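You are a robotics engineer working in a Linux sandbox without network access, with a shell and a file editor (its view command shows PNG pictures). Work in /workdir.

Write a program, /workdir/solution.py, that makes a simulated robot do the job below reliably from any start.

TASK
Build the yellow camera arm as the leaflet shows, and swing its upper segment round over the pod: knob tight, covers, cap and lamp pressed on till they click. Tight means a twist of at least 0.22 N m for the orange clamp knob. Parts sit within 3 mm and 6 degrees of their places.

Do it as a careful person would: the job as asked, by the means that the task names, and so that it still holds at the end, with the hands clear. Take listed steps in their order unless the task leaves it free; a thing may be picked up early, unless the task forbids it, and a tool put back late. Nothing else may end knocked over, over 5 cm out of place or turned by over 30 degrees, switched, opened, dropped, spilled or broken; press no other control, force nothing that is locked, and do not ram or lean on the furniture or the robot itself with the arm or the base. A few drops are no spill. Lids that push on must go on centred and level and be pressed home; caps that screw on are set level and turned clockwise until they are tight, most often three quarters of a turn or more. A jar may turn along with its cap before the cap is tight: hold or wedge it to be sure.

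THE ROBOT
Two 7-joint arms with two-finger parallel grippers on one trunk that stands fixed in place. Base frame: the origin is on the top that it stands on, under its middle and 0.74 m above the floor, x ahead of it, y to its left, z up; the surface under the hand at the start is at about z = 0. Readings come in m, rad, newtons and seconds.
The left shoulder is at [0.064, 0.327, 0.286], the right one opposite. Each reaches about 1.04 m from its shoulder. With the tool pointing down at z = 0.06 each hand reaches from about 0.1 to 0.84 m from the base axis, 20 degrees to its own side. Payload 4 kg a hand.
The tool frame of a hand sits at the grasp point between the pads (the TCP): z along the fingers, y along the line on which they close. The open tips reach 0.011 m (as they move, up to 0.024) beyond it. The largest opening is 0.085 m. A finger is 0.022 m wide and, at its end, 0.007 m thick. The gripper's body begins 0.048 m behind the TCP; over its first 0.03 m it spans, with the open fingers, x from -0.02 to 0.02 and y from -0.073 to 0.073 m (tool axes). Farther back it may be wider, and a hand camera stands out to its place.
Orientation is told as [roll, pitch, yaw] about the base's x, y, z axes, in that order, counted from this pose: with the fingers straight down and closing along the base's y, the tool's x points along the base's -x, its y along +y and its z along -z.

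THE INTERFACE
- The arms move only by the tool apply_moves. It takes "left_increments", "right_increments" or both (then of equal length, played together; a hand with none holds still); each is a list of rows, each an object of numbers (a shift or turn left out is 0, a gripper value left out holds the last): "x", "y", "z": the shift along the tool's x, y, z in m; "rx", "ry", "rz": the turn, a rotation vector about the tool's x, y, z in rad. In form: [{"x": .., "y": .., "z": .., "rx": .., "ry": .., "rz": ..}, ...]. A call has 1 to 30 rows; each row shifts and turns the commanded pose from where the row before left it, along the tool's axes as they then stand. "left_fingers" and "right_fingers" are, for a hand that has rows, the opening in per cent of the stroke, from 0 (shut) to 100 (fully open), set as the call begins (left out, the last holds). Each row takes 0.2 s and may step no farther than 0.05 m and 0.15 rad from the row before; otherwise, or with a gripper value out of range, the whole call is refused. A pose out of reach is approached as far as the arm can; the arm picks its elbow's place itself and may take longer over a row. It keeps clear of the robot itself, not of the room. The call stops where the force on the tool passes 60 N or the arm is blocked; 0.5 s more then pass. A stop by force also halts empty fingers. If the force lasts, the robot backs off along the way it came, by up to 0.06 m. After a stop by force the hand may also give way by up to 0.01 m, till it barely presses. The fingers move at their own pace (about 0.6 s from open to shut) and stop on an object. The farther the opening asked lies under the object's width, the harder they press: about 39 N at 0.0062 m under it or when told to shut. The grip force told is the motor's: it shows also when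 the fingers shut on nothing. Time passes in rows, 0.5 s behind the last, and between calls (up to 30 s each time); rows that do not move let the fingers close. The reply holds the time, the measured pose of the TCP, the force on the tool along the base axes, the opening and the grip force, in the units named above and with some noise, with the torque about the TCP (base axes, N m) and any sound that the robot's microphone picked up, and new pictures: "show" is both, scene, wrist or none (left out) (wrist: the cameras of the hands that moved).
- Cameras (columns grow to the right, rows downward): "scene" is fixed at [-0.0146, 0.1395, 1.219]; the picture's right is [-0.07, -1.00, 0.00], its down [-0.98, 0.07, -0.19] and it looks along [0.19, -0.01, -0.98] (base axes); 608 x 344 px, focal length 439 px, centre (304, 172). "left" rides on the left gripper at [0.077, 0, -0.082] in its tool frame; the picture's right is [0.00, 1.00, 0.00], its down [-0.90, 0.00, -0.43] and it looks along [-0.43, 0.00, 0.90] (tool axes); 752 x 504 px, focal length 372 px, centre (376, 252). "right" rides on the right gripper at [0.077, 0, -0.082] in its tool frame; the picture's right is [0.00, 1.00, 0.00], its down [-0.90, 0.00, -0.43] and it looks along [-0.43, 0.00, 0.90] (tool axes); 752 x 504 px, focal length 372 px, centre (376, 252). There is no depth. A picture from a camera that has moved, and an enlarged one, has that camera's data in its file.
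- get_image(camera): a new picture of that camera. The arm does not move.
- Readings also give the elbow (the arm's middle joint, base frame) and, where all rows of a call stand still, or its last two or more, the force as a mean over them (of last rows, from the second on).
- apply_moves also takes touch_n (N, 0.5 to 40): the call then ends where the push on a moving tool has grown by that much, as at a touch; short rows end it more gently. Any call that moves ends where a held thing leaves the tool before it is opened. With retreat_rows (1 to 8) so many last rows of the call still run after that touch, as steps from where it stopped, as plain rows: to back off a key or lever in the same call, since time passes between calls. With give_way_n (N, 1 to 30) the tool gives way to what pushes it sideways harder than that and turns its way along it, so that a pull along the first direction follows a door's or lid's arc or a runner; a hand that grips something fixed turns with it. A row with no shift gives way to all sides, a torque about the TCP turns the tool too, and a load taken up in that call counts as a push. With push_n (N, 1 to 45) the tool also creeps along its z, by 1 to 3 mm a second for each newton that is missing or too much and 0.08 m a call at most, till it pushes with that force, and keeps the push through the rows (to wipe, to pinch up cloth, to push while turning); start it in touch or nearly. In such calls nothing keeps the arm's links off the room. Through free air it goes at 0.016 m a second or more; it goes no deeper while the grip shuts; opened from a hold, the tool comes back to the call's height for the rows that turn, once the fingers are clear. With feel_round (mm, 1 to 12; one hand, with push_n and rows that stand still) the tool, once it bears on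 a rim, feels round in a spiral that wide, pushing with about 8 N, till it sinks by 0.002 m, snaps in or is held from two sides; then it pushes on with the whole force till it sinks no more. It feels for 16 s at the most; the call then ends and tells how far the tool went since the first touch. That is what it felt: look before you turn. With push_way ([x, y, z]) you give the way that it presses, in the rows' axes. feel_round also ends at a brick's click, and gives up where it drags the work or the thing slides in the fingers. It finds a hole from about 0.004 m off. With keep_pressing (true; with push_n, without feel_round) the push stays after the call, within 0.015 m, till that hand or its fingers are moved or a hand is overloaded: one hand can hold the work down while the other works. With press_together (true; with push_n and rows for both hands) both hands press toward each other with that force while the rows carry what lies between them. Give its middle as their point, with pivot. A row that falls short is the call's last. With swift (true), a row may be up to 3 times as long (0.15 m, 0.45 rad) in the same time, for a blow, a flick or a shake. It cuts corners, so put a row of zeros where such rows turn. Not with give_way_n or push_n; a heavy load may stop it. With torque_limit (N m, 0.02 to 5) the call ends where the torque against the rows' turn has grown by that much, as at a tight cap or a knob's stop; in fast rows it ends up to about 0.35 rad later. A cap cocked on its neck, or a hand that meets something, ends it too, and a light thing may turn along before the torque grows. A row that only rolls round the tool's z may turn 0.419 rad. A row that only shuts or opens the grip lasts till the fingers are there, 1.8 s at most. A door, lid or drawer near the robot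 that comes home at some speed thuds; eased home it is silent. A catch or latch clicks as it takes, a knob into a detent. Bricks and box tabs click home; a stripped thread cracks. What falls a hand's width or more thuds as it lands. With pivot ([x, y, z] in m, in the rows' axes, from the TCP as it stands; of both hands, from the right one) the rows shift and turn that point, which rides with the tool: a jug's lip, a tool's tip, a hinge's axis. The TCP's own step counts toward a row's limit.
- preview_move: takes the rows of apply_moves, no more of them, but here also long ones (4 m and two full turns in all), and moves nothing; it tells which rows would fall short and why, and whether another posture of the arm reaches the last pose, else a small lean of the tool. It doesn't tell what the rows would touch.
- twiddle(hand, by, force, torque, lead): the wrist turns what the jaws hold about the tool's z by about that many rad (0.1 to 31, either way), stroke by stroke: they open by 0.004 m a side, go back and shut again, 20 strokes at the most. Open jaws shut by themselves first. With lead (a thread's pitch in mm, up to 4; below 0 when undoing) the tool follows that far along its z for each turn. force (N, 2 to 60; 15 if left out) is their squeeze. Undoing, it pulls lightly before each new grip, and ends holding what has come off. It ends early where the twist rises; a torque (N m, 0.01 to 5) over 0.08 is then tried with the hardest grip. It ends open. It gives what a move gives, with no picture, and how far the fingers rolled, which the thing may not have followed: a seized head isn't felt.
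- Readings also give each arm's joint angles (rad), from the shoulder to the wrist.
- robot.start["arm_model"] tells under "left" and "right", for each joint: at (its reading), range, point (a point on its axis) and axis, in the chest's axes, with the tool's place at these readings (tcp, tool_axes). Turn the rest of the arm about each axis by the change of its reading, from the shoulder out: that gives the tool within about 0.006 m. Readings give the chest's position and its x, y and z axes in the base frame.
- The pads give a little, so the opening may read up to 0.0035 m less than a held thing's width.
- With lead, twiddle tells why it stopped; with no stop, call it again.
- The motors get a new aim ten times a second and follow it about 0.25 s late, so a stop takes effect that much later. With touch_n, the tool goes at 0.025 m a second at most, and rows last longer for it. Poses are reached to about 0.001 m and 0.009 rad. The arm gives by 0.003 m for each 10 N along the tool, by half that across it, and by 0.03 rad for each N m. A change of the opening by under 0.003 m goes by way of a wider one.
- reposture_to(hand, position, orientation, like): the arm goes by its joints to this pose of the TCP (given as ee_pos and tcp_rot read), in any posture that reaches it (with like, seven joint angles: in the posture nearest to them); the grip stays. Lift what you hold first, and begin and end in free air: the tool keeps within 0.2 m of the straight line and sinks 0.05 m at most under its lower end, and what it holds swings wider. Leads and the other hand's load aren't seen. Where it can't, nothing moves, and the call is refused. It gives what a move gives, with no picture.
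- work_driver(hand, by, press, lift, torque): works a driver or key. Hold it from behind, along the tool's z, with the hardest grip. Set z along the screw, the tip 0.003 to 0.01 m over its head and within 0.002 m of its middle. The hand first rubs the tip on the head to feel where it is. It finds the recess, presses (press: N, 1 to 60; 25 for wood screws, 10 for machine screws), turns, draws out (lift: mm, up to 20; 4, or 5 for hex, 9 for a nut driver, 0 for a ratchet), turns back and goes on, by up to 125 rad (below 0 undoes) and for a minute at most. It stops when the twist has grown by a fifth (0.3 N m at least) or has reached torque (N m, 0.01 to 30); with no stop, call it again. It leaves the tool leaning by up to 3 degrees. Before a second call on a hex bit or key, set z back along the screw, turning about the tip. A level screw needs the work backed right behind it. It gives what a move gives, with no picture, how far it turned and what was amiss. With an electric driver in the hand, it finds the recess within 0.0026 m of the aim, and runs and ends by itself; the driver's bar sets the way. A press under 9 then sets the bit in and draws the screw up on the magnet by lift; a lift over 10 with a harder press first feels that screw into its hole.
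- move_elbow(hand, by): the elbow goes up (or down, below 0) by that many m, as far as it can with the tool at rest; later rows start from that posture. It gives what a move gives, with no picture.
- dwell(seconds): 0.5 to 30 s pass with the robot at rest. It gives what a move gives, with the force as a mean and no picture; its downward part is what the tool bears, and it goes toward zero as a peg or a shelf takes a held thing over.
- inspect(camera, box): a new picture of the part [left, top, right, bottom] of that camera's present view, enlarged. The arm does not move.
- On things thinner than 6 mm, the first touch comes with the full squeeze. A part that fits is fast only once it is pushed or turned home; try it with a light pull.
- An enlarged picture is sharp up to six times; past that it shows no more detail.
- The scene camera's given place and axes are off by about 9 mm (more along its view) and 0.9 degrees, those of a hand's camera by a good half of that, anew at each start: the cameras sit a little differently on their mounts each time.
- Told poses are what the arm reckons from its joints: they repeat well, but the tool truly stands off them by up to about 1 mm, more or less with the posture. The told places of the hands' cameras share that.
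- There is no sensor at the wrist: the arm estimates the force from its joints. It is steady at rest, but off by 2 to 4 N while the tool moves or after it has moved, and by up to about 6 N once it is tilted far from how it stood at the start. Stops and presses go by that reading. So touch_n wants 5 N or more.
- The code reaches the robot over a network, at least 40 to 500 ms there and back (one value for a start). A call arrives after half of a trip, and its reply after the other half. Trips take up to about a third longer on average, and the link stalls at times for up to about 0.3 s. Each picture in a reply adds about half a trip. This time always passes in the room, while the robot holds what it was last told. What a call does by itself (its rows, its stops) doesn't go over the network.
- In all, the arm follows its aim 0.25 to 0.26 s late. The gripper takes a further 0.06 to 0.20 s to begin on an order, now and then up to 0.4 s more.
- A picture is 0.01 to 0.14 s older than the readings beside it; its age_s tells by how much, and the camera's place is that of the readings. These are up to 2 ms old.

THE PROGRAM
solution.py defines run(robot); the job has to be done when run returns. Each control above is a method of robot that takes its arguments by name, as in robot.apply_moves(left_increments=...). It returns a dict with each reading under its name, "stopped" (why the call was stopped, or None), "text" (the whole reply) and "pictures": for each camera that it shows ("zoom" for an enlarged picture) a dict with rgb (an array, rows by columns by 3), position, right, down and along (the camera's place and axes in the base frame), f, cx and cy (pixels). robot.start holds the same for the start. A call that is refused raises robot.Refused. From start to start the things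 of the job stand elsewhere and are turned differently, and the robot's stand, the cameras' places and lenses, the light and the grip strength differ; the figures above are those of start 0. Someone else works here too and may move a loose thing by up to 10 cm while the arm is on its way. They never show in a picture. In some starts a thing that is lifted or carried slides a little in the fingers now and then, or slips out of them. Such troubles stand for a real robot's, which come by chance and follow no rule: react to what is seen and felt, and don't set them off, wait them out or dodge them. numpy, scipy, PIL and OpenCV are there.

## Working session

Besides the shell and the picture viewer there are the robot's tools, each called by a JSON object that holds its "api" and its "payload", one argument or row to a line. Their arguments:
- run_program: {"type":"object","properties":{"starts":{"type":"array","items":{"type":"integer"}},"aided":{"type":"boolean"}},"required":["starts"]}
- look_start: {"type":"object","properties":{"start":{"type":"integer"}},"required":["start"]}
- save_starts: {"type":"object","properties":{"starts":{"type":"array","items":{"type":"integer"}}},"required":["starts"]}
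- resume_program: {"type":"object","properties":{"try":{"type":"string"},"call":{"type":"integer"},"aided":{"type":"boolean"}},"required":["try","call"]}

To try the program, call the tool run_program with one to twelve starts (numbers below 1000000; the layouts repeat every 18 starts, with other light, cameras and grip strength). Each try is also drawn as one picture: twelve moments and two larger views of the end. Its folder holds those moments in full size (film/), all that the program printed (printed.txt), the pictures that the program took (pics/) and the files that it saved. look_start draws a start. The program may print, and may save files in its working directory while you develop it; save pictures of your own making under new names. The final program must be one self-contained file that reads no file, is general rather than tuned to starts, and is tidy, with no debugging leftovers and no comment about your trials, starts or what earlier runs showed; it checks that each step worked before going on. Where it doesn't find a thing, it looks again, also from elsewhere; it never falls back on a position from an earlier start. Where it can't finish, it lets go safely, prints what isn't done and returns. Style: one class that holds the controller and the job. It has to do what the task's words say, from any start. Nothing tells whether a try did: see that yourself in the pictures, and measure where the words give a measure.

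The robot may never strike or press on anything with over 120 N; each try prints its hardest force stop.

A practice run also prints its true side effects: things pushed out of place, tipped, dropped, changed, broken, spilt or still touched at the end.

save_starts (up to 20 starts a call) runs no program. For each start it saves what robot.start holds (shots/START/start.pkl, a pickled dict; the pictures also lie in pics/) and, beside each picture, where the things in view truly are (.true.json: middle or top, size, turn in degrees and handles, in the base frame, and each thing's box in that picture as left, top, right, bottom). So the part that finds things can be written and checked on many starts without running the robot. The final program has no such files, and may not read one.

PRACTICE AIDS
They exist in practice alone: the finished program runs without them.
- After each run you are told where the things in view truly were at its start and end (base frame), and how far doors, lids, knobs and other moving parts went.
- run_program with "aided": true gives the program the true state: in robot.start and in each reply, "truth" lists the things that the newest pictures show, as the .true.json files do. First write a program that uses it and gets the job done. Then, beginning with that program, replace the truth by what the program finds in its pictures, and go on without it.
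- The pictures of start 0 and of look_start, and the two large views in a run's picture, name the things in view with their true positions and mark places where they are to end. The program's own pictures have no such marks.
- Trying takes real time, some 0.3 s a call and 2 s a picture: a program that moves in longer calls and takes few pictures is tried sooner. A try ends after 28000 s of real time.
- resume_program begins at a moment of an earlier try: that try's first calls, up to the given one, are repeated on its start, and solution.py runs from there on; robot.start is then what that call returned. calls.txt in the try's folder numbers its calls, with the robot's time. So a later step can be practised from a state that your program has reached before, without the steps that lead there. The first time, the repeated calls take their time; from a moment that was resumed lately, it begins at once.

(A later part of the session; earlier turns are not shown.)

```bash
cd /workdir/dev; cat src/40_edges* src/50_finding*
```

```text
    # ---- Pictures

    @staticmethod
    def view_of(arm, picture):
        image = cv2.GaussianBlur(np.sqrt(picture['rgb'].astype('f4') / 255), (0, 0), 0.7)
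        return Record(pose=arm.pose @ arm.lens, f=picture['f'], centre=np.array([picture['cx'], picture['cy']]) - 0.5,
                      rgb=picture['rgb'], image=image, tool=arm.pose,
                      gripper=GRIPPER_BOXES + (0, arm.width / 2, fingertip(arm.width)))

    def look(self, arm, points=None):
        """A picture from the resting hand: whole, or enlarged to the part that holds these points."""
        self.call('dwell', seconds=0.5)
        if points is None:
            return self.view_of(arm, self.robot.get_image(camera=arm.side)['pictures'][arm.side])
        whole = Record(pose=arm.pose @ arm.lens, f=arm.first_view.f, centre=arm.first_view.centre)
        size = np.array(arm.first_view.rgb.shape[1::-1])
        pixels = np.clip(self.pixels(whole, points), 0, size)
        half = size * min(0.5, np.max((np.ptp(pixels, axis=0) / 2 + 25) / size))
        middle = np.clip((pixels.min(0) + pixels.max(0)) / 2, half, size - half)
        box = np.round([*(middle - half), *(middle + half)]).astype(int).tolist()
        return self.view_of(arm, self.robot.inspect(camera=arm.side, box=box)['pictures']['zoom'])

    @staticmethod
    def painted(view, name):
        """Which pixels have the colour of a thing."""
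        tints = cv2.cvtColor(view.image * WHITE_BALANCE, cv2.COLOR_RGB2HSV)
        tints[..., 0] -= 360 * (tints[..., 0] > 300)
        return cv2.inRange(tints, *COLOURS[name].ranges).astype('f4') / 255

    @staticmethod
    def pixels(view, points):
        local = (points - view.pose[:3, 3]) @ view.pose[:3, :3]
        return view.centre + view.f * local[..., :2] / np.maximum(local[..., 2:], 0.01)

    @staticmethod
    def on_level(view, pixels, height):
        """Where the rays through these pixels meet a level plane."""
        rays = (pixels - view.centre) / view.f @ view.pose[:3, :2].T + view.pose[:3, 2]
        return view.pose[:3, 3] + rays * (height - view.pose[2, 3]) / np.minimum(rays[..., 2:], -0.01)

    def in_sight(self, view, points, border=3):
        """Whether points are in the picture and not behind the gripper."""
        pixels = self.pixels(view, points)
        framed = np.all((pixels > border) & (pixels < np.array(view.rgb.shape[1::-1]) - border), -1)
        eye = carry(inv(view.tool), view.pose[:3, 3])[0] * (1, 0, 1)
        rays = carry(inv(view.tool), points) - eye
        rays[..., 1] = abs(rays[..., 1]) + 1e-9
        for corners in view.gripper:
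            one, other = (corners[0] - eye) / rays, (corners[1] - eye) / rays
            enters, leaves = np.minimum(one, other).max(-1), np.maximum(one, other).min(-1)
            framed &= (enters > leaves) | (enters > 0.99) | (leaves < 0)
        return framed

    # ---- Fitting shapes to the edges in pictures

    @staticmethod
    def inside(shape, points):
        filled = np.zeros(points.shape[:-1], bool)
        for s in shape:
            near = np.nonzero((points[..., 2] > s.low) & (points[..., 2] < s.high))
            local = points[near] - s.at
            nearest = np.clip(local[:, :2] + abs(local[:, 1:2]) * (s.taper, 0), -s.core, s.core)
            radial = np.maximum(norm(local[:, :2] - nearest, axis=1) - s.taper * nearest[:, 0], 0)
            hit = s.section[((local[:, 2] - s.low) / GRAIN + 0.5).astype(int),
                            np.minimum(radial / GRAIN + (0 if s.hollow else 1.5), s.section.shape[1] - 1).astype(int)]
            filled[near] = filled[near] & ~hit if s.hollow else filled[near] | hit
        return filled

    @staticmethod
    def contours(s, eye, spacing):
        """Points and directions along the sharp edges and the outline of one solid, seen from `eye`."""
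        def shares(length):
            count = int(round(length / spacing))
            return (np.arange(count) + 0.5) / max(count, 1)

        sides = np.diff(s.profile, axis=0, append=s.profile[:1])
        normals = sides[:, ::-1] * (1, -1) / norm(sides, axis=1, keepdims=True)
        corners = np.array([(1, 1), (-1, 1), (-1, -1), (1, -1)]) * s.core
        bounds = np.arange(5) * np.pi / 2 + np.array([0, 1, 0, -1, 0]) * np.arcsin(s.taper)
        eye = eye - s.at
        found = []
        for (radius, height), side, normal, before in zip(s.profile, sides, normals, np.roll(normals, 1, 0)):
            if radius == 0:
                continue
            angles, centres = [], []
            for corner, following, first, last in zip(corners, np.roll(corners, -1, 0), bounds, bounds[1:]):
                arc, straight = shares(radius * np.pi / 2), shares(norm(following - corner))
                angles += [first + arc * (last - first), last + 0 * straight]
                centres += [corner + 0 * arc[:, None], corner + straight[:, None] * (following - corner)]
                away, here = eye[:2] - corner, radius + s.taper * corner[0]
                if abs(normal[0]) < 0.2:
                    continue
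                cosine = (here - normal[1] * (eye[2] - height) / normal[0]) / (norm(away) + 1e-9)
                for angle in heading(away) + np.array([1, -1]) * np.arccos(cosine) if abs(cosine) < 1 else ():
                    if first <= angle % (2 * np.pi) < last:
                        out, along = np.array([np.cos(angle), np.sin(angle)]), shares(norm(side))[:, None]
                        way = np.array([*side[0] * out, side[1]])
                        found.append(np.hstack([(*(corner + here * out), height) + along * way,
                                                0 * along + way / norm(way)]))
            angles, centres = np.concatenate(angles), np.concatenate(centres)
            out = np.stack([np.cos(angles), np.sin(angles)], 1)
            rim = centres + (radius + s.taper * centres[:, :1]) * out
            sight = np.stack([np.sum((eye[:2] - rim) * out, 1), eye[2] - height + 0 * angles], 1)
            edge = ((sight @ normal) * (sight @ before) < 0) | (normal @ before < 0.8)
            found.append(np.column_stack([rim, height + 0 * angles, -out[:, 1], out[:, 0], 0 * angles])[edge])
        return np.vstack(found) + (*s.at, 0, 0, 0)

    def edges_from(self, eye, bodies, spacing, hiders=(), wanted=None):
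        """Points and directions, in the base frame, along those edges of the bodies that show from `eye`."""
        edges = []
        for shape, pose in bodies:
            local = np.vstack([self.contours(s, carry(inv(pose), eye)[0], spacing) for s in shape])
            edges.append(np.hstack([carry(pose, local[:, :3]), local[:, 3:] @ pose[:3, :3].T]))
        edges = np.vstack(edges)
        edges = edges[wanted(edges[:, :3])] if wanted else edges
        edges = edges[::len(edges) // 1200 + 1]
        toward = (eye - edges[:, :3]) / norm(eye - edges[:, :3], axis=1, keepdims=True)
        rays = edges[:, None, :3] + RAY_STEPS[:, None] * toward[:, None]
        hidden = abs(np.sum(toward * edges[:, 3:], 1)) > 0.97
        for shape, pose in [*bodies, *hiders]:
            hidden |= self.inside(shape, carry(inv(pose), rays)).any(1)
        return edges[~hidden]

    def visible_edges(self, view, bodies, hiders, near):
        """The edges that a view shows within a distance of a point, which `near` pairs."""
        eye = view.pose[:3, 3]
        spacing = np.clip(5 * norm(eye - near[0]) / view.f, 0.001, 0.004)
        return self.edges_from(eye, bodies, spacing, hiders,
                               lambda points: (norm(points - near[0], axis=1) < near[1]) & self.in_sight(view, points))

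    @staticmethod
    def edge_field(image, blur):
        """A complex number for each pixel: up to 1 on a clear edge, with twice the angle of its normal."""
        across, down = (cv2.Sobel(image, cv2.CV_32F, *order, scale=1 / 8) for order in ((1, 0), (0, 1)))
        parts = np.sum(across ** 2 - down ** 2, 2), 2 * np.sum(across * down, 2)
        energy = np.sum(across ** 2 + down ** 2, 2) + 0.03 ** 2
        even, odd = (cv2.GaussianBlur(part / energy, (0, 0), blur) for part in parts)
        return even + np.complex64(1j) * odd

    def picture_edges(self, view, edges, frame):
        """Pixels and normals of edges, and how the pixels move with the six motions of a frame."""
        points = edges[:, :3]
        pixels = self.pixels(view, points)
        along = self.pixels(view, points + 1e-4 * edges[:, 3:]) - pixels
        normals = along[:, ::-1] * (1, -1) / norm(along, axis=1, keepdims=True)
        moved = self.pixels(view, carry(frame @ motion(1e-5 * np.eye(6)) @ inv(frame), points))
        return pixels, normals, np.moveaxis(moved - pixels, 0, -1) / 1e-5

    @staticmethod
    def nearest_edges(view, pixels, normals, reach):
        """For each pixel the way along its normal to the likeliest edge, and that edge's strength up to 1."""
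        offsets = np.arange(-int(4 * reach) - 3, int(4 * reach) + 4) / 2
        spots = pixels[:, None] + offsets[:, None] * normals[:, None]
        colours = sum(cv2.remap(view.image, (spots + side * normals[:, None, ::-1] * (1, -1)).astype('f4'), None,
                                cv2.INTER_LINEAR, borderMode=cv2.BORDER_REPLICATE) for side in (-1.3, 0, 1.3)) / 3
        slope = norm(colours[:, 2:] - colours[:, :-2], axis=2)
        left, peak, right, offsets = slope[:, :-2], slope[:, 1:-1], slope[:, 2:], offsets[2:-2]
        strength = peak ** 2 / (peak ** 2 + 0.025 ** 2) * ((peak >= left) & (peak > right))
        best = np.arange(len(pixels)), (strength * np.exp(-0.5 * (offsets / reach) ** 2)).argmax(1)
        between = (right - left)[best] / np.maximum((2 * peak - left - right)[best], 1e-9) / 4
        return offsets[best[1]] + np.clip(between, -0.25, 0.25), strength[best]

    def search_edges(self, view, edges, frame, spread):
        """The motion of a frame, within twice its spread, that lays the most edge points on edges."""
        pixels, normals, moves = self.picture_edges(view, edges[::len(edges) // 250 + 1], frame)
        rates = np.sqrt(np.mean(np.sum(moves ** 2, 1), 0))
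        ranges, best, expected = 2 * spread * rates, np.zeros(6), np.exp(-2j * heading(normals)).astype('c8')
        while True:
            stride = 1.5
            while np.prod(2 * (ranges // stride) + 1) > 4000:
                stride *= 1.1
            grid = [np.linspace(-r, r, 2 * int(r // stride) + 1) * (r >= stride) for r in ranges]
            steps = best + np.stack(np.meshgrid(*grid), -1).reshape(-1, 6) / rates
            spots = [pixels[:, i].astype('f4') + steps.astype('f4') @ moves[:, i].T.astype('f4') for i in (0, 1)]
            size = view.rgb.shape[1::-1]
            low = [int(np.clip(s.min() - 3, 0, n - 8)) for s, n in zip(spots, size)]
            high = [int(np.clip(s.max() + 4, a + 8, n)) for s, n, a in zip(spots, size, low)]
            field = self.edge_field(view.image[low[1]:high[1], low[0]:high[0]], stride / 2.5)
            u, v = (np.clip(s - a + 0.5, 0, b - a - 1).astype(int) for s, a, b in zip(spots, low, high))
            scores = np.maximum((field[v, u] * expected).real, 0).mean(1)
            best = steps[np.argmax(scores * (1 - 0.012 * np.sum((steps / np.maximum(spread, 1e-9)) ** 2, 1)))]
            if stride < 2 or np.all(ranges <= 2.2 * stride):
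                return best
            ranges = np.minimum(ranges, 2.2 * stride)

    def fit(self, sights, frame, spread, hiders=(), within=1.0, search=True):
        """Moves bodies together till their edges lie on those in the pictures.

        `sights` pairs views with their bodies, and `spread` is the doubt about each of the six motions of
        `frame`. Only edges `within` that distance of the frame count. The result has the move in the base
        frame, the share of edge points that found an edge, their number, and the doubt that is left.
        """
        spread, step = np.array(spread, float), np.zeros(6)
        result = Record(move=np.eye(4), step=step, support=0.0, count=0, doubt=spread)
        for stage in ['search'] * search + ['settle']:
            start = frame @ motion(step) @ inv(frame)
            near = (start @ frame)[:3, 3], within
            seen = [(view, self.visible_edges(view, [(shape, start @ pose) for shape, pose in bodies], hiders, near))
                    for view, bodies in sights]
            seen = [(view, edges) for view, edges in seen if len(edges) > 8]
            if not seen:
                return result
            if stage == 'search':
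                step = self.search_edges(*seen[0], frame, spread)
        for reach in np.geomspace(2, 0.7, 7):
            move = frame @ motion(step) @ inv(frame) @ inv(start)
            rows, gaps, strengths = [], [], []
            for view, edges in seen:
                moved = np.hstack([carry(move, edges[:, :3]), edges[:, 3:] @ move[:3, :3].T])
                pixels, normals, moves = self.picture_edges(view, moved, frame)
                gap, strength = self.nearest_edges(view, pixels, normals, reach)
                rows.append(np.einsum('ni,nij->nj', normals, moves) * spread)
                gaps.append(gap)
                strengths.append(strength)
            rows, gaps, strengths = np.vstack(rows), np.concatenate(gaps), np.concatenate(strengths)
            weights = 0.3 * strengths * np.exp(-0.5 * (gaps / reach) ** 2)
            doubt = inv(rows.T * weights @ rows + np.eye(6))
            step = step + spread * (doubt @ (rows.T @ (weights * gaps) - step / np.maximum(spread, 1e-9)))
        return Record(move=frame @ motion(step) @ inv(frame), step=step, count=len(gaps),
                      support=np.mean(strengths * (abs(gaps) < 1.2)), doubt=spread * np.sqrt(np.diag(doubt)))

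    def calibrate(self, arm, view):
        """Finds where a hand's camera truly sits from the look of its open fingers, and corrects the view."""
        own = Record(**{**vars(view), 'pose': LENS, 'tool': np.eye(4), 'gripper': ()})
        fingers = turn('z', [0, np.pi]) @ shift(0, arm.width / 2, fingertip(arm.width)) @ turn('x', -np.pi / 2)
        frame, move = shift(z=0.005) @ turn('y', -41 * DEG), np.eye(4)
        for spread in ((7, 7, 8, 0, 0, 0), (0.7, 0.7, 2, 0, 6, 8), (0.5, 0.5, 1, 6, 6, 6)):
            found = self.fit([(own, [(FINGER, move @ pose) for pose in fingers])], move @ frame, np.array(spread) * MM)
            move = found.move @ move
        if found.support > arm.lens_support:
            arm.lens, arm.lens_support = inv(move) @ LENS, found.support
        view.pose = view.tool @ arm.lens

    # ---- Finding things

    @functools.cache
    def template(self, name, lean):
        """The edges of a resting thing from above, at the level where most of them lie."""
        shape, rest = SHAPES[name], turn('y', lean * DEG)
        lowest = min((s.profile @ (-abs(rest[2, 0]), rest[2, 2])).min() for s in shape if not s.hollow)
        rest = shift(*-self.bounds(name, rest).mean(0)[:2], -lowest) @ rest
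        edges = self.edges_from(np.array([0, 0, 0.3]), [(shape, rest)], 0.0015)
        near = np.exp(-((edges[:, 2] - edges[:, 2:3]) / 0.007) ** 2)
        best = np.argmax(near.sum(1) * (0.02 + edges[:, 2]) ** 0.3)
        reach = norm(edges[:, :2], axis=1).max()
        turned = lean % 180 or shape[0].core.any()
        yaws = np.arange(0, 180 if name in ('short', 'long') else 360, 7.5 if turned else 360) * DEG
        return Record(points=edges[:, :2] @ (1, 1j), values=-near[best] / near[best].sum() * np.exp(2j * heading(edges[:, 3:])),
                      level=edges[best, 2], rest=rest, reach=reach, cell=np.clip(reach / 20, 0.0017, 0.007), yaws=yaws)

    def candidates(self, view, name, lean=0, count=3):
        """The poses in which the edges and the colour of a resting thing suit a view best."""
        template, colour = self.template(name, lean), self.painted(view, name)
        cell, eye = template.cell, view.pose[:3, 3]
        spots = self.on_level(view, np.argwhere(colour[::3, ::3])[:, ::-1] * 3, template.level)
        spots = spots[(norm(spots - eye, axis=1) < 1.7 * eye[2]) & self.in_sight(view, spots), :2]
        if len(spots) < 4:
            return []
        low = spots.min(0) - 2 * template.reach
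        size = [next_fast_len(int(span / cell)) for span in spots.max(0) + 2 * template.reach - low]
        points = np.dstack(np.broadcast_arrays(*np.meshgrid(*(a + cell * np.arange(n) for a, n in zip(low, size))), template.level))
        pixels, shown = self.pixels(view, points).astype('f4'), self.in_sight(view, points, 6)
        sharp = cv2.GaussianBlur(view.image, (0, 0), max(0.3, 0.4 * cell * view.f / (eye[2] - template.level)))
        flat, colour, mat = (cv2.remap(image, pixels, None, cv2.INTER_LINEAR) for image in (sharp, colour, self.painted(view, 'mat')))
        span = int(2 * template.reach / cell)
        weight = np.minimum(cv2.blur(colour * shown, (span, span)) / 0.04, 1) * (1 + cv2.blur(mat, (2 * span, 2 * span)))
        field = fft2(self.edge_field(flat, 0.8) * shown)
        scores = []
        for yaw in template.yaws:
            spots, mask = template.points * np.exp(1j * yaw) / cell, np.zeros(size[::-1], 'c8')
            np.add.at(mask, (np.round(spots.imag).astype(int) % size[1], np.round(spots.real).astype(int) % size[0]),
                      template.values * np.exp(2j * yaw))
            scores.append(ifft2(field * fft2(mask).conj()).real * weight)
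        scores, found = np.array(scores), []
        while len(found) < count and scores.max() > 0.25:
            k, v, u = np.unravel_index(scores.argmax(), scores.shape)
            found.append(shift(*points[v, u, :2]) @ turn('z', template.yaws[k]) @ template.rest)
            scores[np.cos(template.yaws - template.yaws[k]) > -0.5, max(v - span // 3, 0):v + span // 3, max(u - span // 3, 0):u + span // 3] = 0
        return found

    def outline(self, view, name, pose):
        """The pixels that a thing covers, and the share of its edges that is in sight."""
        eye = carry(inv(pose), view.pose[:3, 3])[0]
        points = carry(pose, np.vstack([self.contours(s, eye, 0.004)[:, :3] for s in SHAPES[name] if not s.hollow]))
        mask = np.zeros(view.rgb.shape[:2], np.uint8)
        cv2.fillConvexPoly(mask, cv2.convexHull(np.round(self.pixels(view, points)).astype(np.int32)), 1)
        return mask, self.in_sight(view, points).mean()

    def frame_of(self, name, pose):
        """A level frame in the middle of a thing, with x along its length."""
        return shift(*self.bounds(name, pose).mean(0)) @ turn('z', heading(pose[:, 2 * self.lies(pose)]))

    @staticmethod
    def lies(pose):
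        return int(abs(pose[2, 2]) < 0.7)

    def over_plate(self, point, margin=0.0):
        return np.all(abs(carry(inv(self.poses['rig']), point) - PLATE.at)[..., :2] < PLATE.core + margin, -1)

    def sighting(self, view, name, pose):
        """Fits a thing that rests near this pose, and scores it by its edges, its colour and the mat round it."""
        middle = self.bounds(name, pose).mean(0)
        raised = self.over_plate(middle)[0]
        pose = shift(*(view.pose[:3, 3] - middle) * raised * PLATE.high / view.pose[2, 3]) @ pose
        spread, turned = 0.002 + 0.002 * (name == 'arm'), self.lies(pose) or SHAPES[name][0].core.any()
        found = self.fit([(view, [(SHAPES[name], pose)])], self.frame_of(name, pose),
                         (spread, spread, 0.002 * self.lies(pose), 0, 0, 0.04 * turned))
        pose = found.move @ pose
        mask, shown = self.outline(view, name, pose)
        around = cv2.dilate(mask, np.ones((9, 9), np.uint8)) - mask
        colour = min(1, cv2.mean(self.painted(view, name), mask)[0] / COLOURS[name].share)
        mat = max(cv2.mean(self.painted(view, 'mat'), around)[0], 0.5 * raised)
        return Record(name=name, pose=pose, middle=self.bounds(name, pose).mean(0),
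                      score=found.support * colour * shown * (0.5 + 0.5 * mat))

    def best_sightings(self):
        """For each loose thing its best sighting, where no better one of another thing has that spot."""
        best = {}
        for each in sorted(self.sightings, key=lambda sighting: -sighting.score):
            if each.name not in best and all(norm((each.middle - other.middle)[:2]) > 0.025 for other in best.values()):
                best[each.name] = each
        return best

    def forget(self, name):
        """Drops what was seen of a thing, and of anything on its spot."""
        middle = self.bounds(name, self.poses.pop(name)).mean(0)
        self.sightings = [each for each in self.sightings if each.name != name and norm((each.middle - middle)[:2]) > 0.025]
        self.last_seen[name] = middle
        self.loose.discard(name)

    def lose(self, name):
        self.forget(name)
        self.loose.add(name)

    def notice(self, view):
        """Notes the loose things that a view shows."""
        seen = [self.sighting(view, name, pose) for name in sorted(self.loose) for lean in LEANS.get(name, (0,))
                for pose in self.candidates(view, name, lean)]
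        seen = [each for each in seen if each.score > 0.38]
        self.sightings += seen
        self.poses = {name: pose for name, pose in self.poses.items() if name not in self.loose}
        self.poses.update({name: each.pose for name, each in self.best_sightings().items()})
        self.chart(view, [each for each in seen if each.name in self.poses and norm(each.pose[:3, 3] - self.poses[each.name][:3, 3]) < 0.015])

    def chart(self, view, known):
        """Maps the bare mat behind the plate; from the first unknown thing backwards all counts as taken."""
        bare = self.painted(view, 'mat')
        for each in known:
            bare = np.maximum(bare, cv2.dilate(self.outline(view, each.name, each.pose)[0], np.ones((9, 9), np.uint8)))
        cells = carry(self.poses['rig'], REAR)
        shown = cv2.remap(bare, self.pixels(view, cells).astype('f4'), None, cv2.INTER_LINEAR)
        self.bare |= (shown > 0.5) & self.in_sight(view, cells)
        taken = cv2.morphologyEx((~self.bare).astype(np.uint8), cv2.MORPH_OPEN, np.ones((3, 3), np.uint8))
        self.clutter = CELL * (cv2.distanceTransform(1 - np.maximum.accumulate(taken), cv2.DIST_L2, 5) - 0.5)

    def view_at(self, point, distance, points=None):
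        """Takes whichever empty hand suits best over a point and returns what it sees, if any gets there."""
        yaws, leans = np.meshgrid(np.arange(0, 360, 30) * DEG + self.random.uniform(0, 0.5), np.array([0, -14, -28, 15]) * DEG)
        cameras = shift(*point) @ turn('z', yaws.ravel()) @ DOWN @ turn('x', leans.ravel() + 0.1) @ shift(z=-distance)
        sight = np.array([(*carry(LENS, np.array([0, 0, z]))[0], 0.03) for z in np.arange(0.12, distance - 0.12, 0.05)])
        options = []
        for arm in self.arms:
            q, slack = self.inverse(arm, cameras @ turn('x', -0.1) @ inv(LENS))
            usable = (slack > 0.1) & (self.clearance(arm, q, FULLY_OPEN, with_other=False) > 0.03) & (arm.held is None)
            blocked = np.clip(0.04 - self.clearance(arm, q, arm.width, sight.reshape(-1, 4)), 0, 0.05)
            costs = 0.4 * norm(q - arm.q, axis=1) + 3 * abs(leans.ravel() + 0.1) + 60 * blocked
            options += [(cost, arm, posture) for cost, posture in zip(costs[usable], q[usable])]
        if not options:
            return None
        _, arm, q = min(options, key=lambda option: option[0])
        self.travel(arm, q)
        if arm.width < FULLY_OPEN - 0.005:
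            self.set_fingers(arm, FULLY_OPEN)
        return self.look(arm, points)

    def spot_rig(self, view):
        """Looks for the rig in one view and notes it if it shows clearly."""
        for pose in self.candidates(view, 'rig'):
            found = self.fit([(view, [(SHAPES['rig'], pose)])], pose @ shift(-0.05, -0.1), (0.004, 0.004, 0, 0, 0, 0.03))
            if found.support > 0.65 and found.count > 300:
                self.poses['rig'] = found.move @ pose
                return True
        return False

    def find_rig(self):
        """Calibrates the cameras and finds the rig, turning the hands about where they are if need be."""
        for arm in self.arms:
            arm.first_view = self.view_of(arm, self.robot.start['pictures'][arm.side])
            self.calibrate(arm, arm.first_view)
        if any(self.spot_rig(arm.first_view) for arm in self.arms):
            return
        for roll in (0, 1.5, -1.5):
            for arm in self.arms:
                self.travel(arm, self.tucked(arm.q[0], roll))
                view = self.look(arm)
                self.calibrate(arm, view)
                if self.spot_rig(view):
                    return
        raise RuntimeError('the base plate is not in sight')

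    def look_over(self, spot):
        """Looks down on a spot of the bench from well above, and notes what is there."""
        view = self.view_at(spot, 0.42)
        if view is not None:
            self.notice(view)

    def search(self, name):
        """Looks about till a loose thing shows clearly, beginning round the spot where it was last."""
        spots, near = carry(self.poses['rig'], SURVEY), self.last_seen.get(name)
        if near is not None:
            spots = np.array([near * (1, 1, 0), *spots[np.argsort(norm(spots - near, axis=1))]])
        for spot in [*spots, *spots + self.random.uniform(-0.12, 0.12, spots.shape) * (1, 1, 0)]:
            best = self.best_sightings().get(name)
            if best and best.score > 0.55:
                return
            self.look_over(spot)

    def survey(self):
        """Finds the rig, then the parts and whatever else stands on the bench."""
        self.find_rig()
        for arm in self.arms:
            self.notice(arm.first_view)
        for spot in carry(self.poses['rig'], SURVEY):
            self.look_over(spot)
        for name in PARTS:
            self.search(name)
```

```bash
cd /workdir/dev; cat src/60_handling* src/70_job*; cat common.py t_j.py lg.sh
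```

```text
    # ---- Choosing grasps

    @staticmethod
    def bounds(name, pose):
        """The corners of the box round a part."""
        low = np.min([s.at + (*-s.core - s.radius, s.low) for s in SHAPES[name]], 0)
        high = np.max([s.at + (*s.core + s.radius, s.high) for s in SHAPES[name]], 0)
        return carry(pose, np.stack(np.meshgrid(*zip(low, high)), -1).reshape(-1, 3))

    def grasps(self, name, tilt, direct):
        """Tool poses that take a part from where it is, with the closing line level."""
        pose, spec = self.poses[name], PARTS[name]
        drop = 0.0035 + 0.0075 * (np.cos(tilt) + abs(np.sin(tilt)))
        if self.lies(pose):
            middles = carry(pose, np.array([0, 0, spec.pinch]))
            middles[:, 2] += max(0, 0.0015 + drop - spec.width / 2)
            yaws = heading(pose[:, 2]) + np.array([0, np.pi])
        else:
            places = np.unique(spec.along * np.array([1] if direct else [1, 0.75, 0.5, 0.25]))
            middles = (pose @ shift(places, 0, spec.tips))[:, :3, 3] + (0, 0, drop)
            yaws = heading(pose[:, 0]) + np.linspace(0, 2 * np.pi, max(len(spec.turns), 2 - direct), endpoint=False)
        tools = turn('z', yaws) @ DOWN @ turn('y', tilt) @ shift(z=0.011 - fingertip(spec.width))
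        return (shift(*middles.T)[:, None] @ tools).reshape(-1, 4, 4)

    def rate(self, arm, ways, width, skip):
        """Postures along ways (rows of poses that begin in the tightest place), and what each way costs."""
        q, slack = self.inverse(arm, ways.reshape(-1, 4, 4))
        q, slack = q.reshape(*ways.shape[:2], 7), slack.reshape(ways.shape[:2]).min(1)
        costs = np.full(len(ways), np.inf)
        usable = (slack > 0.06) & (abs(np.diff(q, axis=1)).max((1, 2)) < 1.2)
        if usable.any():
            clear = self.clearance(arm, q[usable].reshape(-1, 7), width, skip=skip, with_other=False)
            clear = clear.reshape(-1, ways.shape[1])
            tight = np.clip(1 - clear[:, 1:].min(1) / 0.009, 0, None)
            costs[usable] = np.where(clear.min(1) > -0.0003, 6 * tight ** 2 + 8 * np.maximum(0.22 - slack[usable], 0), np.inf)
        return q, costs + 0.15 * norm(q[:, -1] - arm.q, axis=1)

    @staticmethod
    def cheapest(options):
        return min((option for option in options if option.cost < np.inf), key=lambda option: option.cost, default=None)

    @staticmethod
    def pick_ways(tools):
        """For each grasp the poses back along the fingers to where the hand looks, and the one that lifts."""
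        back = tools[:, None] @ shift(z=[0, -0.008, -0.03, -0.075])
        return np.concatenate([back, shift(z=0.06) @ tools[:, None]], 1)

    def best_place(self, arm, name, hold):
        """The cheapest way down to a part's place; it ends above, drawn back for the camera to see past the part."""
        spec = PARTS[name]
        tools = shift(z=spec.drop) @ self.poses[spec.base] @ spec.place @ spec.turns @ inv(hold)
        ways = shift(z=np.array([0, 0, 0.5, 1, 1]) * (spec.entry - spec.drop) + (0, 0.008, 0.004, 0.01, 0.035)) @ tools[:, None]
        ways[:, -1] = ways[:, -1] @ shift(-0.02)
        q, costs = self.rate(arm, ways, spec.width + 0.008, {name})
        costs += 3 * (1 + tools[:, 2, 2])
        return Record(cost=costs.min(), way=ways[costs.argmin()], q=q[costs.argmin()])

    def plan(self, name, direct):
        """The cheapest way for a hand to take a part: `direct` to its place, or just away from where it is."""
        options = []
        for tilt in TILTS[:1 if direct and name == 'knob' else None]:
            ways = self.pick_ways(self.grasps(name, tilt, direct))
            for arm in self.arms:
                q, costs = self.rate(arm, ways, PARTS[name].width + 0.014, {name})
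                for i in np.argsort(costs)[:1 if len(ways) > 2 else 2]:
                    cost = costs[i] + 2 * abs(tilt)
                    if cost < min([np.inf] + [option.cost for option in options]):
                        cost += self.best_place(arm, name, inv(ways[i, 0]) @ self.poses[name]).cost if direct else 0
                        options.append(Record(arm=arm, way=ways[i], q=q[i], cost=cost))
        return self.cheapest(options)

    def free_spot(self, arm):
        """A way to set the held part down on the mat, if possible such that it can be taken to its place next."""
        name, count = arm.held, 3000
        rests = np.array([self.template(name, lean).rest for lean in self.random.choice(LEANS.get(name, (0,)), count)])
        spots = self.poses['rig'] @ shift(*self.random.uniform((-0.38, -0.6), (0, 0.4), (count, 2)).T)
        poses = spots @ turn('z', self.random.uniform(-np.pi, np.pi, count)) @ rests @ turn('z', -heading(arm.hold[2]))
        balls = self.load_balls(name, np.eye(4))
        room = (self.thing_distance(arm, carry(poses, balls[:, :3]), (), False) - balls[:, 3]).min(1)
        poses = poses[(room > 0.025) & (carry(inv(self.poses['rig']) @ poses, balls[:, :3])[..., 0].min(1) > -0.42)][:400]
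        ways = self.pick_ways(poses @ inv(arm.hold))
        q, costs = self.rate(arm, ways, PARTS[name].width + 0.014, ())
        costs += 3 * (1 + ways[:, 0, 2, 2])
        options = []
        for i in np.argsort(costs)[:12]:
            self.poses[name] = poses[i]
            onward = self.plan(name, True)
            options.append(Record(way=ways[i], q=q[i], cost=costs[i] + (onward.cost if onward else 20)))
        del self.poses[name]
        return self.cheapest(options)

    # ---- Handling parts

    def set_fingers(self, arm, opening):
        return self.play(arm, [np.zeros(6)], opening=opening)

    def refit(self, view, name, pose, spread, frame=None, within=1.0):
        """Fits one thing to a view; all the others near it only hide it."""
        frame = self.frame_of(name, pose) if frame is None else frame
        others = {**self.poses, **{arm.held: arm.pose @ arm.hold for arm in self.arms if arm.held}}
        hiders = [(SHAPES[other], at) for other, at in others.items() if other != name and norm(at[:3, 3] - frame[:3, 3]) < 0.3]
        found = self.fit([(view, [(SHAPES[name], pose)])], frame, spread, hiders, within)
        found.pose = found.move @ pose
        return found

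    def confirm(self, view, name, spread):
        """Corrects the pose of a loose part from a close view, and returns the correction."""
        found = self.refit(view, name, self.poses[name], spread)
        if found.support < 0.45:
            self.lose(name)
            raise RuntimeError(f'the {name} is not where it was seen')
        self.poses[name] = found.pose
        return found.move

    def fetch(self, name):
        """Finds a loose part and takes it; returns the arm and whether it can go on to the part's place."""
        spec = PARTS[name]
        self.search(name)
        if name not in self.poses:
            raise RuntimeError(f'the {name} is not in sight')
        corners = self.bounds(name, self.poses[name])
        spread = (0.003, 0.003, 0, 0, 0, 0.03 * (len(spec.turns) < 3))
        if self.lies(self.poses[name]):
            view = self.view_at(corners.mean(0), 0.24, corners)
            spread = (0.003, 0.003, 0.003, 0, 0.06, 0.05)
            if view is not None:
                self.confirm(view, name, spread)
                spread = (0.001, 0.001, 0.003, 0, 0.06, 0.02)
        direct = self.plan(name, True)
        plan = direct or self.plan(name, False)
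        if plan is None:
            self.lose(name)
            raise RuntimeError(f'no hand can get at the {name}')
        arm = plan.arm
        self.set_fingers(arm, spec.width + 0.014)
        self.travel(arm, plan.q[3], plan.q)
        tool = self.confirm(self.look(arm, corners), name, spread) @ plan.way[0]
        self.glide(arm, tool @ shift(z=-0.02))
        self.glide(arm, tool, pace=0.006, touch_n=8)
        if norm(arm.pose[:3, 3] - tool[:3, 3]) < 0.004:
            self.set_fingers(arm, spec.width - spec.squeeze)
        if arm.grip < 1 or abs(arm.width - spec.width) > 0.004:
            self.set_fingers(arm, spec.width + 0.014)
            self.glide(arm, plan.way[3], pace=0.02)
            self.lose(name)
            raise RuntimeError(f'the fingers missed the {name}')
        arm.held, arm.hold = name, inv(arm.pose) @ self.poses[name]
        arm.hold[1, 3] -= carry(arm.hold, np.array([spec.along, 0, spec.pinch]))[0, 1]
        self.forget(name)
        self.glide(arm, shift(z=0.06) @ arm.pose, pace=0.02)
        return arm, direct is not None

    def check_hold(self, arm, view):
        """Measures how the held part sits in the fingers; returns how far that is from what was thought."""
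        pose, pads = arm.pose @ arm.hold, arm.pose @ shift(z=0.012)
        found = self.refit(view, arm.held, pose, (0.0015, 0.0007, 0.001, 0.004, 0.03, 0.004), pads)
        if found.support < 0.55:
            wide = self.refit(view, arm.held, pose, (0.005, 0.0007, 0.005, 0, 0.15, 0), pads)
            wide = self.refit(view, arm.held, wide.pose, (0.0015, 0.0007, 0.002, 0.004, 0.04, 0.004), pads)
            found = wide if wide.support > found.support + 0.08 else found
        arm.hold = inv(arm.pose) @ found.pose
        return norm(self.bounds(arm.held, found.pose) - self.bounds(arm.held, pose), axis=1).max()

    def let_go(self, arm, then):
        """Opens the fingers and draws the hand up and on to a pose; the part is taken to stay as it is."""
        name, arm.held = arm.held, None
        self.poses[name] = arm.pose @ arm.hold
        self.set_fingers(arm, PARTS[name].width + 0.01)
        self.glide(arm, shift(z=0.025) @ arm.pose, then, pace=0.015)

    def set_down(self, arm):
        """Puts the held part on a free spot of the mat."""
        name = arm.held
        self.check_hold(arm, self.look(arm, self.bounds(name, arm.pose @ arm.hold)))
        spot = self.free_spot(arm)
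        if spot is None:
            raise RuntimeError(f'there is no spot to set the {name} down')
        self.travel(arm, spot.q[-1], spot.q)
        self.glide(arm, shift(z=0.015) @ spot.way[0], pace=0.02)
        self.glide(arm, shift(z=-0.002) @ spot.way[0], pace=0.003, touch_n=6)
        self.let_go(arm, spot.way[-1])
        self.lose(name)

    def push(self, arm, force, **options):
        return self.play(arm, [np.zeros(6)] * 8, push_n=force, push_way=(-arm.pose[2, :3]).tolist(), **options)

    def seat(self, arm, tool):
        """Lowers the held part till the tool has this pose, by feel if need be; tells whether it went in."""
        name, spec = arm.held, PARTS[arm.held]
        entry, self.heard = spec.entry - spec.drop, ''
        self.glide(arm, shift(z=entry + 0.015) @ tool, shift(z=entry + 0.006) @ tool, pace=0.015)
        self.glide(arm, shift(z=0 if spec.drop else -0.003) @ tool, pace=0.003, touch_n=10)
        depth = tool[2, 3] + spec.proud + 0.002
        if arm.pose[2, 3] > depth:
            self.push(arm, 15, feel_round=3)
        if name not in CLICKING:
            return arm.pose[2, 3] < depth + 0.001
        for options in ({}, {'feel_round': 2}, {}):
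            if 'snap' not in self.heard:
                self.push(arm, 25, **options)
        return 'snap' in self.heard

    def put(self, arm):
        """Takes the held part over its place, measures both there, and puts it in."""
        name, spec = arm.held, PARTS[arm.held]
        for _ in range(3):
            place = self.best_place(arm, name, arm.hold)
            if place.cost == np.inf:
                raise RuntimeError(f'the {name} sits badly in the fingers')
            self.travel(arm, place.q[-1], place.q)
            goal = shift(z=-spec.drop) @ place.way[0] @ arm.hold
            mouth = shift(*carry(goal, np.array([0.17 * (name == 'arm'), 0, spec.entry]))[0])
            view = self.look(arm, np.vstack([self.bounds(name, arm.pose @ arm.hold), self.bounds(name, goal), mouth[:3, 3]]))
            if self.check_hold(arm, view) < 0.006:
                break
        base = self.refit(view, spec.base, self.poses[spec.base], (0.002, 0.002, 0.0007, 0, 0, 0.003), mouth, 0.07)
        if base.support > 0.4:
            self.poses[spec.base], goal = base.pose, base.move @ goal
        if not self.seat(arm, shift(z=spec.drop) @ goal @ inv(arm.hold)):
            self.glide(arm, shift(z=place.way[-1, 2, 3] - arm.pose[2, 3]) @ arm.pose, pace=0.01)
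            raise RuntimeError(f'the {name} did not go in')
        if name == 'knob':
            level = shift(*goal[:2, 3], (goal @ inv(arm.hold))[2, 3]) @ turn('z', heading(arm.pose[:, 0])) @ DOWN
            self.tighten(arm, level)
            self.glide(arm, shift(z=0.06) @ arm.pose, pace=0.015)
        else:
            self.let_go(arm, place.way[-1])
        self.poses[name] = goal
        found = self.refit(self.look(arm, self.bounds(name, goal)), name, goal, (0.001, 0.001, 0.003, 0, 0, 0.01 * (len(spec.turns) < 3)))
        if found.support < 0.4 or abs(found.step[2]) > 0.004:
            print(f'the {name} does not show in its place')
        else:
            self.poses[name] = shift(z=-found.step[2]) @ found.pose

    def tighten(self, arm, tool):
        """Screws the knob down in strokes, where the hand has room to turn, till it bears the twist."""
        name, arm.held = arm.held, None
        self.set_fingers(arm, 0.056)
        rolls = np.arange(-60, 61) / 10
        q, slack = self.inverse(arm, tool @ turn('z', rolls))
        tight = np.nonzero((slack < 0.1) | (self.clearance(arm, q, arm.width) < 0.003))[0]
        first, last = rolls[max([0, *tight[tight < 60] + 1])], rolls[min([120, *tight[tight > 60] - 1])]
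        stroke = np.clip(last - first - 0.6, 0.5, 2.4)
        first, roll, turned = (first + last - stroke) / 2, 0.0, 0.0
        while turned < 65:
            lifted = shift(z=max(0.001, PARTS[name].proud - turned * PITCH / (2 * np.pi))) @ tool
            self.glide(arm, *lifted @ turn('z', np.linspace(roll, first, 3)[1:]))
            reply = self.call('twiddle', hand=arm.side, by=float(stroke), force=20, torque=0.32, lead=PITCH / MM)
            roll, turned = first + stroke, turned + reply['fingers rolled']
            if reply['stopped']:
                break
        self.log('TIGHT', first, stroke, turned, reply['stopped'])

    # ---- The job

    def mount(self, name):
        """Gets one part into its place, trying anew after each trouble."""
        tries_in_hand = 0
        for _ in range(8):
            try:
                arm = next((arm for arm in self.arms if arm.held), None)
                direct = tries_in_hand < 2
                if arm is None:
                    (arm, direct), tries_in_hand = self.fetch(name), 0
                if direct:
                    tries_in_hand += 1
                    return self.put(arm)
                self.set_down(arm)
            except RuntimeError as trouble:
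                print(f'{trouble}; trying again')
        raise RuntimeError(f'the {name} could not be put in its place')

    def swing_way(self):
        """Poses of the upper segment from where it is to its detent, and back about the post till the head is over the pod."""
        upper, post = self.poses['upper'], shift(*self.poses['rig'][:3, 3])
        angle = (heading(upper[:, 0]) - heading(post[:, 3] - upper[:, 3]) + 1) % (2 * np.pi) - 1
        swung = upper @ turn('z', SWING - angle)
        head, pod = (inv(post) @ pose for pose in (swung @ PARTS['sleeve'].place, self.poses['pod']))
        back = (heading(pod[:, 3]) - heading(head[:, 3]) + np.pi) % (2 * np.pi) - np.pi
        arc = upper @ turn('z', np.linspace(0, SWING - angle, 25))
        return np.array([*arc, post @ turn('z', back) @ inv(post) @ swung]), angle, back

    def swing(self):
        """Swings the upper segment round by its free end, and again for as long as a look shows it off."""
        for _ in range(6):
            way, options = self.swing_way()[0], []
            grips = np.array([shift(x, 0, 0.0405 + 0.011 * (np.cos(tilt) + abs(np.sin(tilt)))) @ turn('z', yaw) @ DOWN @ turn('y', tilt)
                              @ shift(z=-0.011) for x in (0.1, 0.07) for yaw in (0, np.pi) for tilt in TILTS[:5]])
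            for arm, last in ((arm, last) for arm in self.arms for last in (26, 13)):
                ways = way[:last:4] @ grips[:, None]
                ways = np.concatenate([ways[:, :1], shift(z=0.06) @ ways[:, :1], ways[:, 1:], shift(z=0.06) @ ways[:, -1:]], 1)
                q, costs = self.rate(arm, ways, 0.056, {'upper'})
                costs += 6 * (1 + grips[:, 2, 2]) - 20 * grips[:, 0, 3] - 0.3 * last
                options.append(Record(arm=arm, last=last, cost=costs.min(), q=q[costs.argmin()], grip=grips[costs.argmin()]))
            plan = self.cheapest(options)
            if plan is None:
                break
            arm = plan.arm
            self.set_fingers(arm, 0.056)
            self.travel(arm, plan.q[1], plan.q)
            upper = self.poses['upper']
            found = self.refit(self.look(arm, self.bounds('upper', upper)), 'upper', upper, (0.003, 0.003, 0, 0, 0, 0.03))
            self.poses['upper'] = found.pose
            way, angle, back = self.swing_way()
            self.poses['lower'] = found.pose @ turn('z', -angle)
            self.log('SWING %.2f %.2f' % (angle / DEG, back / DEG))
            if found.support < 0.4:
                continue
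            if angle > SWING - 1.5 * DEG and abs(back) < 0.4 * DEG:
                return
            self.glide(arm, way[0] @ plan.grip, pace=0.015)
            self.set_fingers(arm, 0.036)
            self.glide(arm, *way[1:plan.last][::1 if angle < SWING - 10 * DEG else 8] @ plan.grip)
            self.poses['upper'] = way[plan.last - 1]
            self.set_fingers(arm, 0.056)
            self.glide(arm, shift(z=0.06) @ arm.pose, pace=0.02)
        raise RuntimeError('the upper segment does not stand over the pod')

    def build(self):
        self.survey()
        for name in PARTS:
            self.mount(name)
            if name == 'arm':
                self.poses['lower'] = self.poses['upper'] = self.poses.pop('arm')
            if name == 'pin':
                self.swing()
import pickle, time, os, traceback, builtins
NAMES={'bronze thrust ring':'ring','yellow jointed arm':'arm','red locating pin':'pin','test pod':'pod','thick washer':'washer','nylon sleeve':'sleeve','round camera':'camera','orange clamp knob':'knob','long cable cover':'long','short cable cover':'short','grey elbow cap':'cap','green signal lamp':'lamp','parts holder':'holder','camera arm upper segment':'upper'}
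class Spy:
    """keeps the newest truth"""
    def __init__(s,r): s.r=r; s.truth={}; s.n=0
    def __getattr__(s,k):
        f=getattr(s.r,k)
        if not callable(f) or k=='Refused': return f
        def g(**a):
            x=f(**a); s.n+=1
            if k in('inspect','get_image'): s.truth={NAMES[t['name']]:t for t in x.get('truth') or [] if t['name'] in NAMES}
            return x
        return g
def print(*a,**k):
    builtins.print(*a,**k)
    with open('log.txt','a') as f: builtins.print('%6.1f'%getattr(Dev,'now',0),'PRINT',*a,file=f)
def r1(x,n=1): return np.round(np.asarray(x,float),n).tolist()
class Dev(CameraArmBuilder):
    """Logs calls, keeps pictures."""
    def log(self,*a):
        with open('log.txt','a') as f: builtins.print('%6.1f'%getattr(Dev,'now',0),*a,file=f)
    def note(self,r):
        Dev.now=r['time']; self.last=r; return super().note(r)
    def call(self,control,**k):
        try: return super().call(control,**k)
        except self.robot.Refused as e:
            self.log('REFUSED',control,str(e)[:300]); self.last=None; raise
        finally:
            r=self.last
            if r is not None and control!='dwell':
                side=k.get('hand') or ('left' if 'left_increments' in k else 'right')
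                arm=self.arms[side=='right']
                known=('time','left_','right_','chest','left joints','right joints')
                extra=[l for l in r['text'].split('\n') if l and not l.startswith(known)]
                opts={a:(len(b) if a.endswith('increments') else r1(b,2) if not isinstance(b,(str,bool)) else b) for a,b in k.items() if a not in('like','position','orientation','hand','push_way')}
                self.log(' #%d'%self.robot.n,control[:5],side[0],' '.join('%s=%s'%(a.replace(side+'_','')[:9],b) for a,b in opts.items()),'p',r1(arm.pose[:3,3]*1000),'w%.1f'%(arm.width*1000),'g%.0f'%r[side+'_gripper_force'],'F',r[side+'_ft_force'],'STOP' if r['stopped'] else '',' | '.join(e[:260] for e in extra if not e.startswith(('pic','Pic','scene','truth'))))
    def look(self,arm,points=None):
        v=super().look(arm,points); self.nv=getattr(self,'nv',0)+1
        d=dict(vars(v)); d.pop('image'); d.update(poses=dict(self.poses),held=arm.held,hold=arm.hold,side=arm.side,width=arm.width,lens=arm.lens,truth=self.robot.truth)
        d['rgb']=cv2.imencode('.jpg',v.rgb,[cv2.IMWRITE_JPEG_QUALITY,97,cv2.IMWRITE_JPEG_SAMPLING_FACTOR,cv2.IMWRITE_JPEG_SAMPLING_FACTOR_444])[1]
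        pickle.dump(d,open('v%03d.pkl'%self.nv,'wb')); self.log('VIEW',self.nv,arm.side,'zoom %.1f'%(v.f/372)); return v
    def refit(self,view,name,pose,spread,frame=None,within=1.0):
        r=super().refit(view,name,pose,spread,frame,within)
        t=self.robot.truth.get(name); e=''
        if t and name not in('upper',):
            c=carry(r.pose,np.array([0.107*(name=='arm'),0,t['size'][2]/2]))[0]; e='err %s tilt %s'%(r1((c-t['centre'])*1000),t['tilt'])
        self.log('   fit',name,r1(r.step*np.repeat([1000,1/DEG],3)),'sup %.2f n %d'%(r.support,r.count),e); return r
    def mount(self,name):
        self.log('=====',name,'#%d'%self.robot.n); self.save(); super().mount(name)
    def swing(self):
        self.log('=====','swing','#%d'%self.robot.n); self.save(); super().swing()
    def save(self):
        d={k:v for k,v in vars(self).items() if k not in('robot','last')}
        d['arms']=[Record(**{**vars(a),'first_view':Record(f=a.first_view.f,centre=a.first_view.centre,rgb=np.zeros((504,752,0)))}) for a in self.arms]
        pickle.dump(d,open('state%d.pkl'%self.robot.n,'wb'))
    def plan(self,name,direct):
        p=super().plan(name,direct)
        if not any(a.held for a in self.arms): self.log('PLAN',name,direct,p and (p.arm.side,r1(p.cost),r1(np.arccos(-p.way[0][2,2])/DEG)))
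        return p
    def seat(self,arm,tool):
        ok=super().seat(arm,tool); self.log('SEAT',arm.held,ok,r1((arm.pose-tool)[:3,3]*1000),'tilt %.0f'%(np.arccos(-tool[2,2])/DEG)); return ok
    def notice(self,view):
        super().notice(view); self.log('SEEN',' '.join('%s%d'%(n[:4],100*e.score) for n,e in self.best_sightings().items()))
def run(robot):
    b=Dev(Spy(robot))
    try: b.build()
    except Exception as e:
        print('FAILED',repr(e)); b.log(traceback.format_exc())
    b.log('CPU %.0f'%time.process_time())
#!/bin/bash
# lg.sh run [from] [to] : compact log
f=$(ls -d /workdir/runs/$1 /workdir/runs/$1* 2>/dev/null|head -1)/log.txt
awk -v a="${2:-0}" -v b="${3:-99999}" '$1+0>=a && $1+0<=b' $f | grep -v ' dwell ' | sed -e 's/increment=/n/; s/q3 [-0-9.]*//; s/, /,/g; s/  */ /g; s/stopped in row/row/; s/ (left hand)//; s/ (right hand)//; s/the force on the tool changed by as much as was asked.*/touch/; s/push_way=[^ ]*//' | cut -c1-${W:-210}
```

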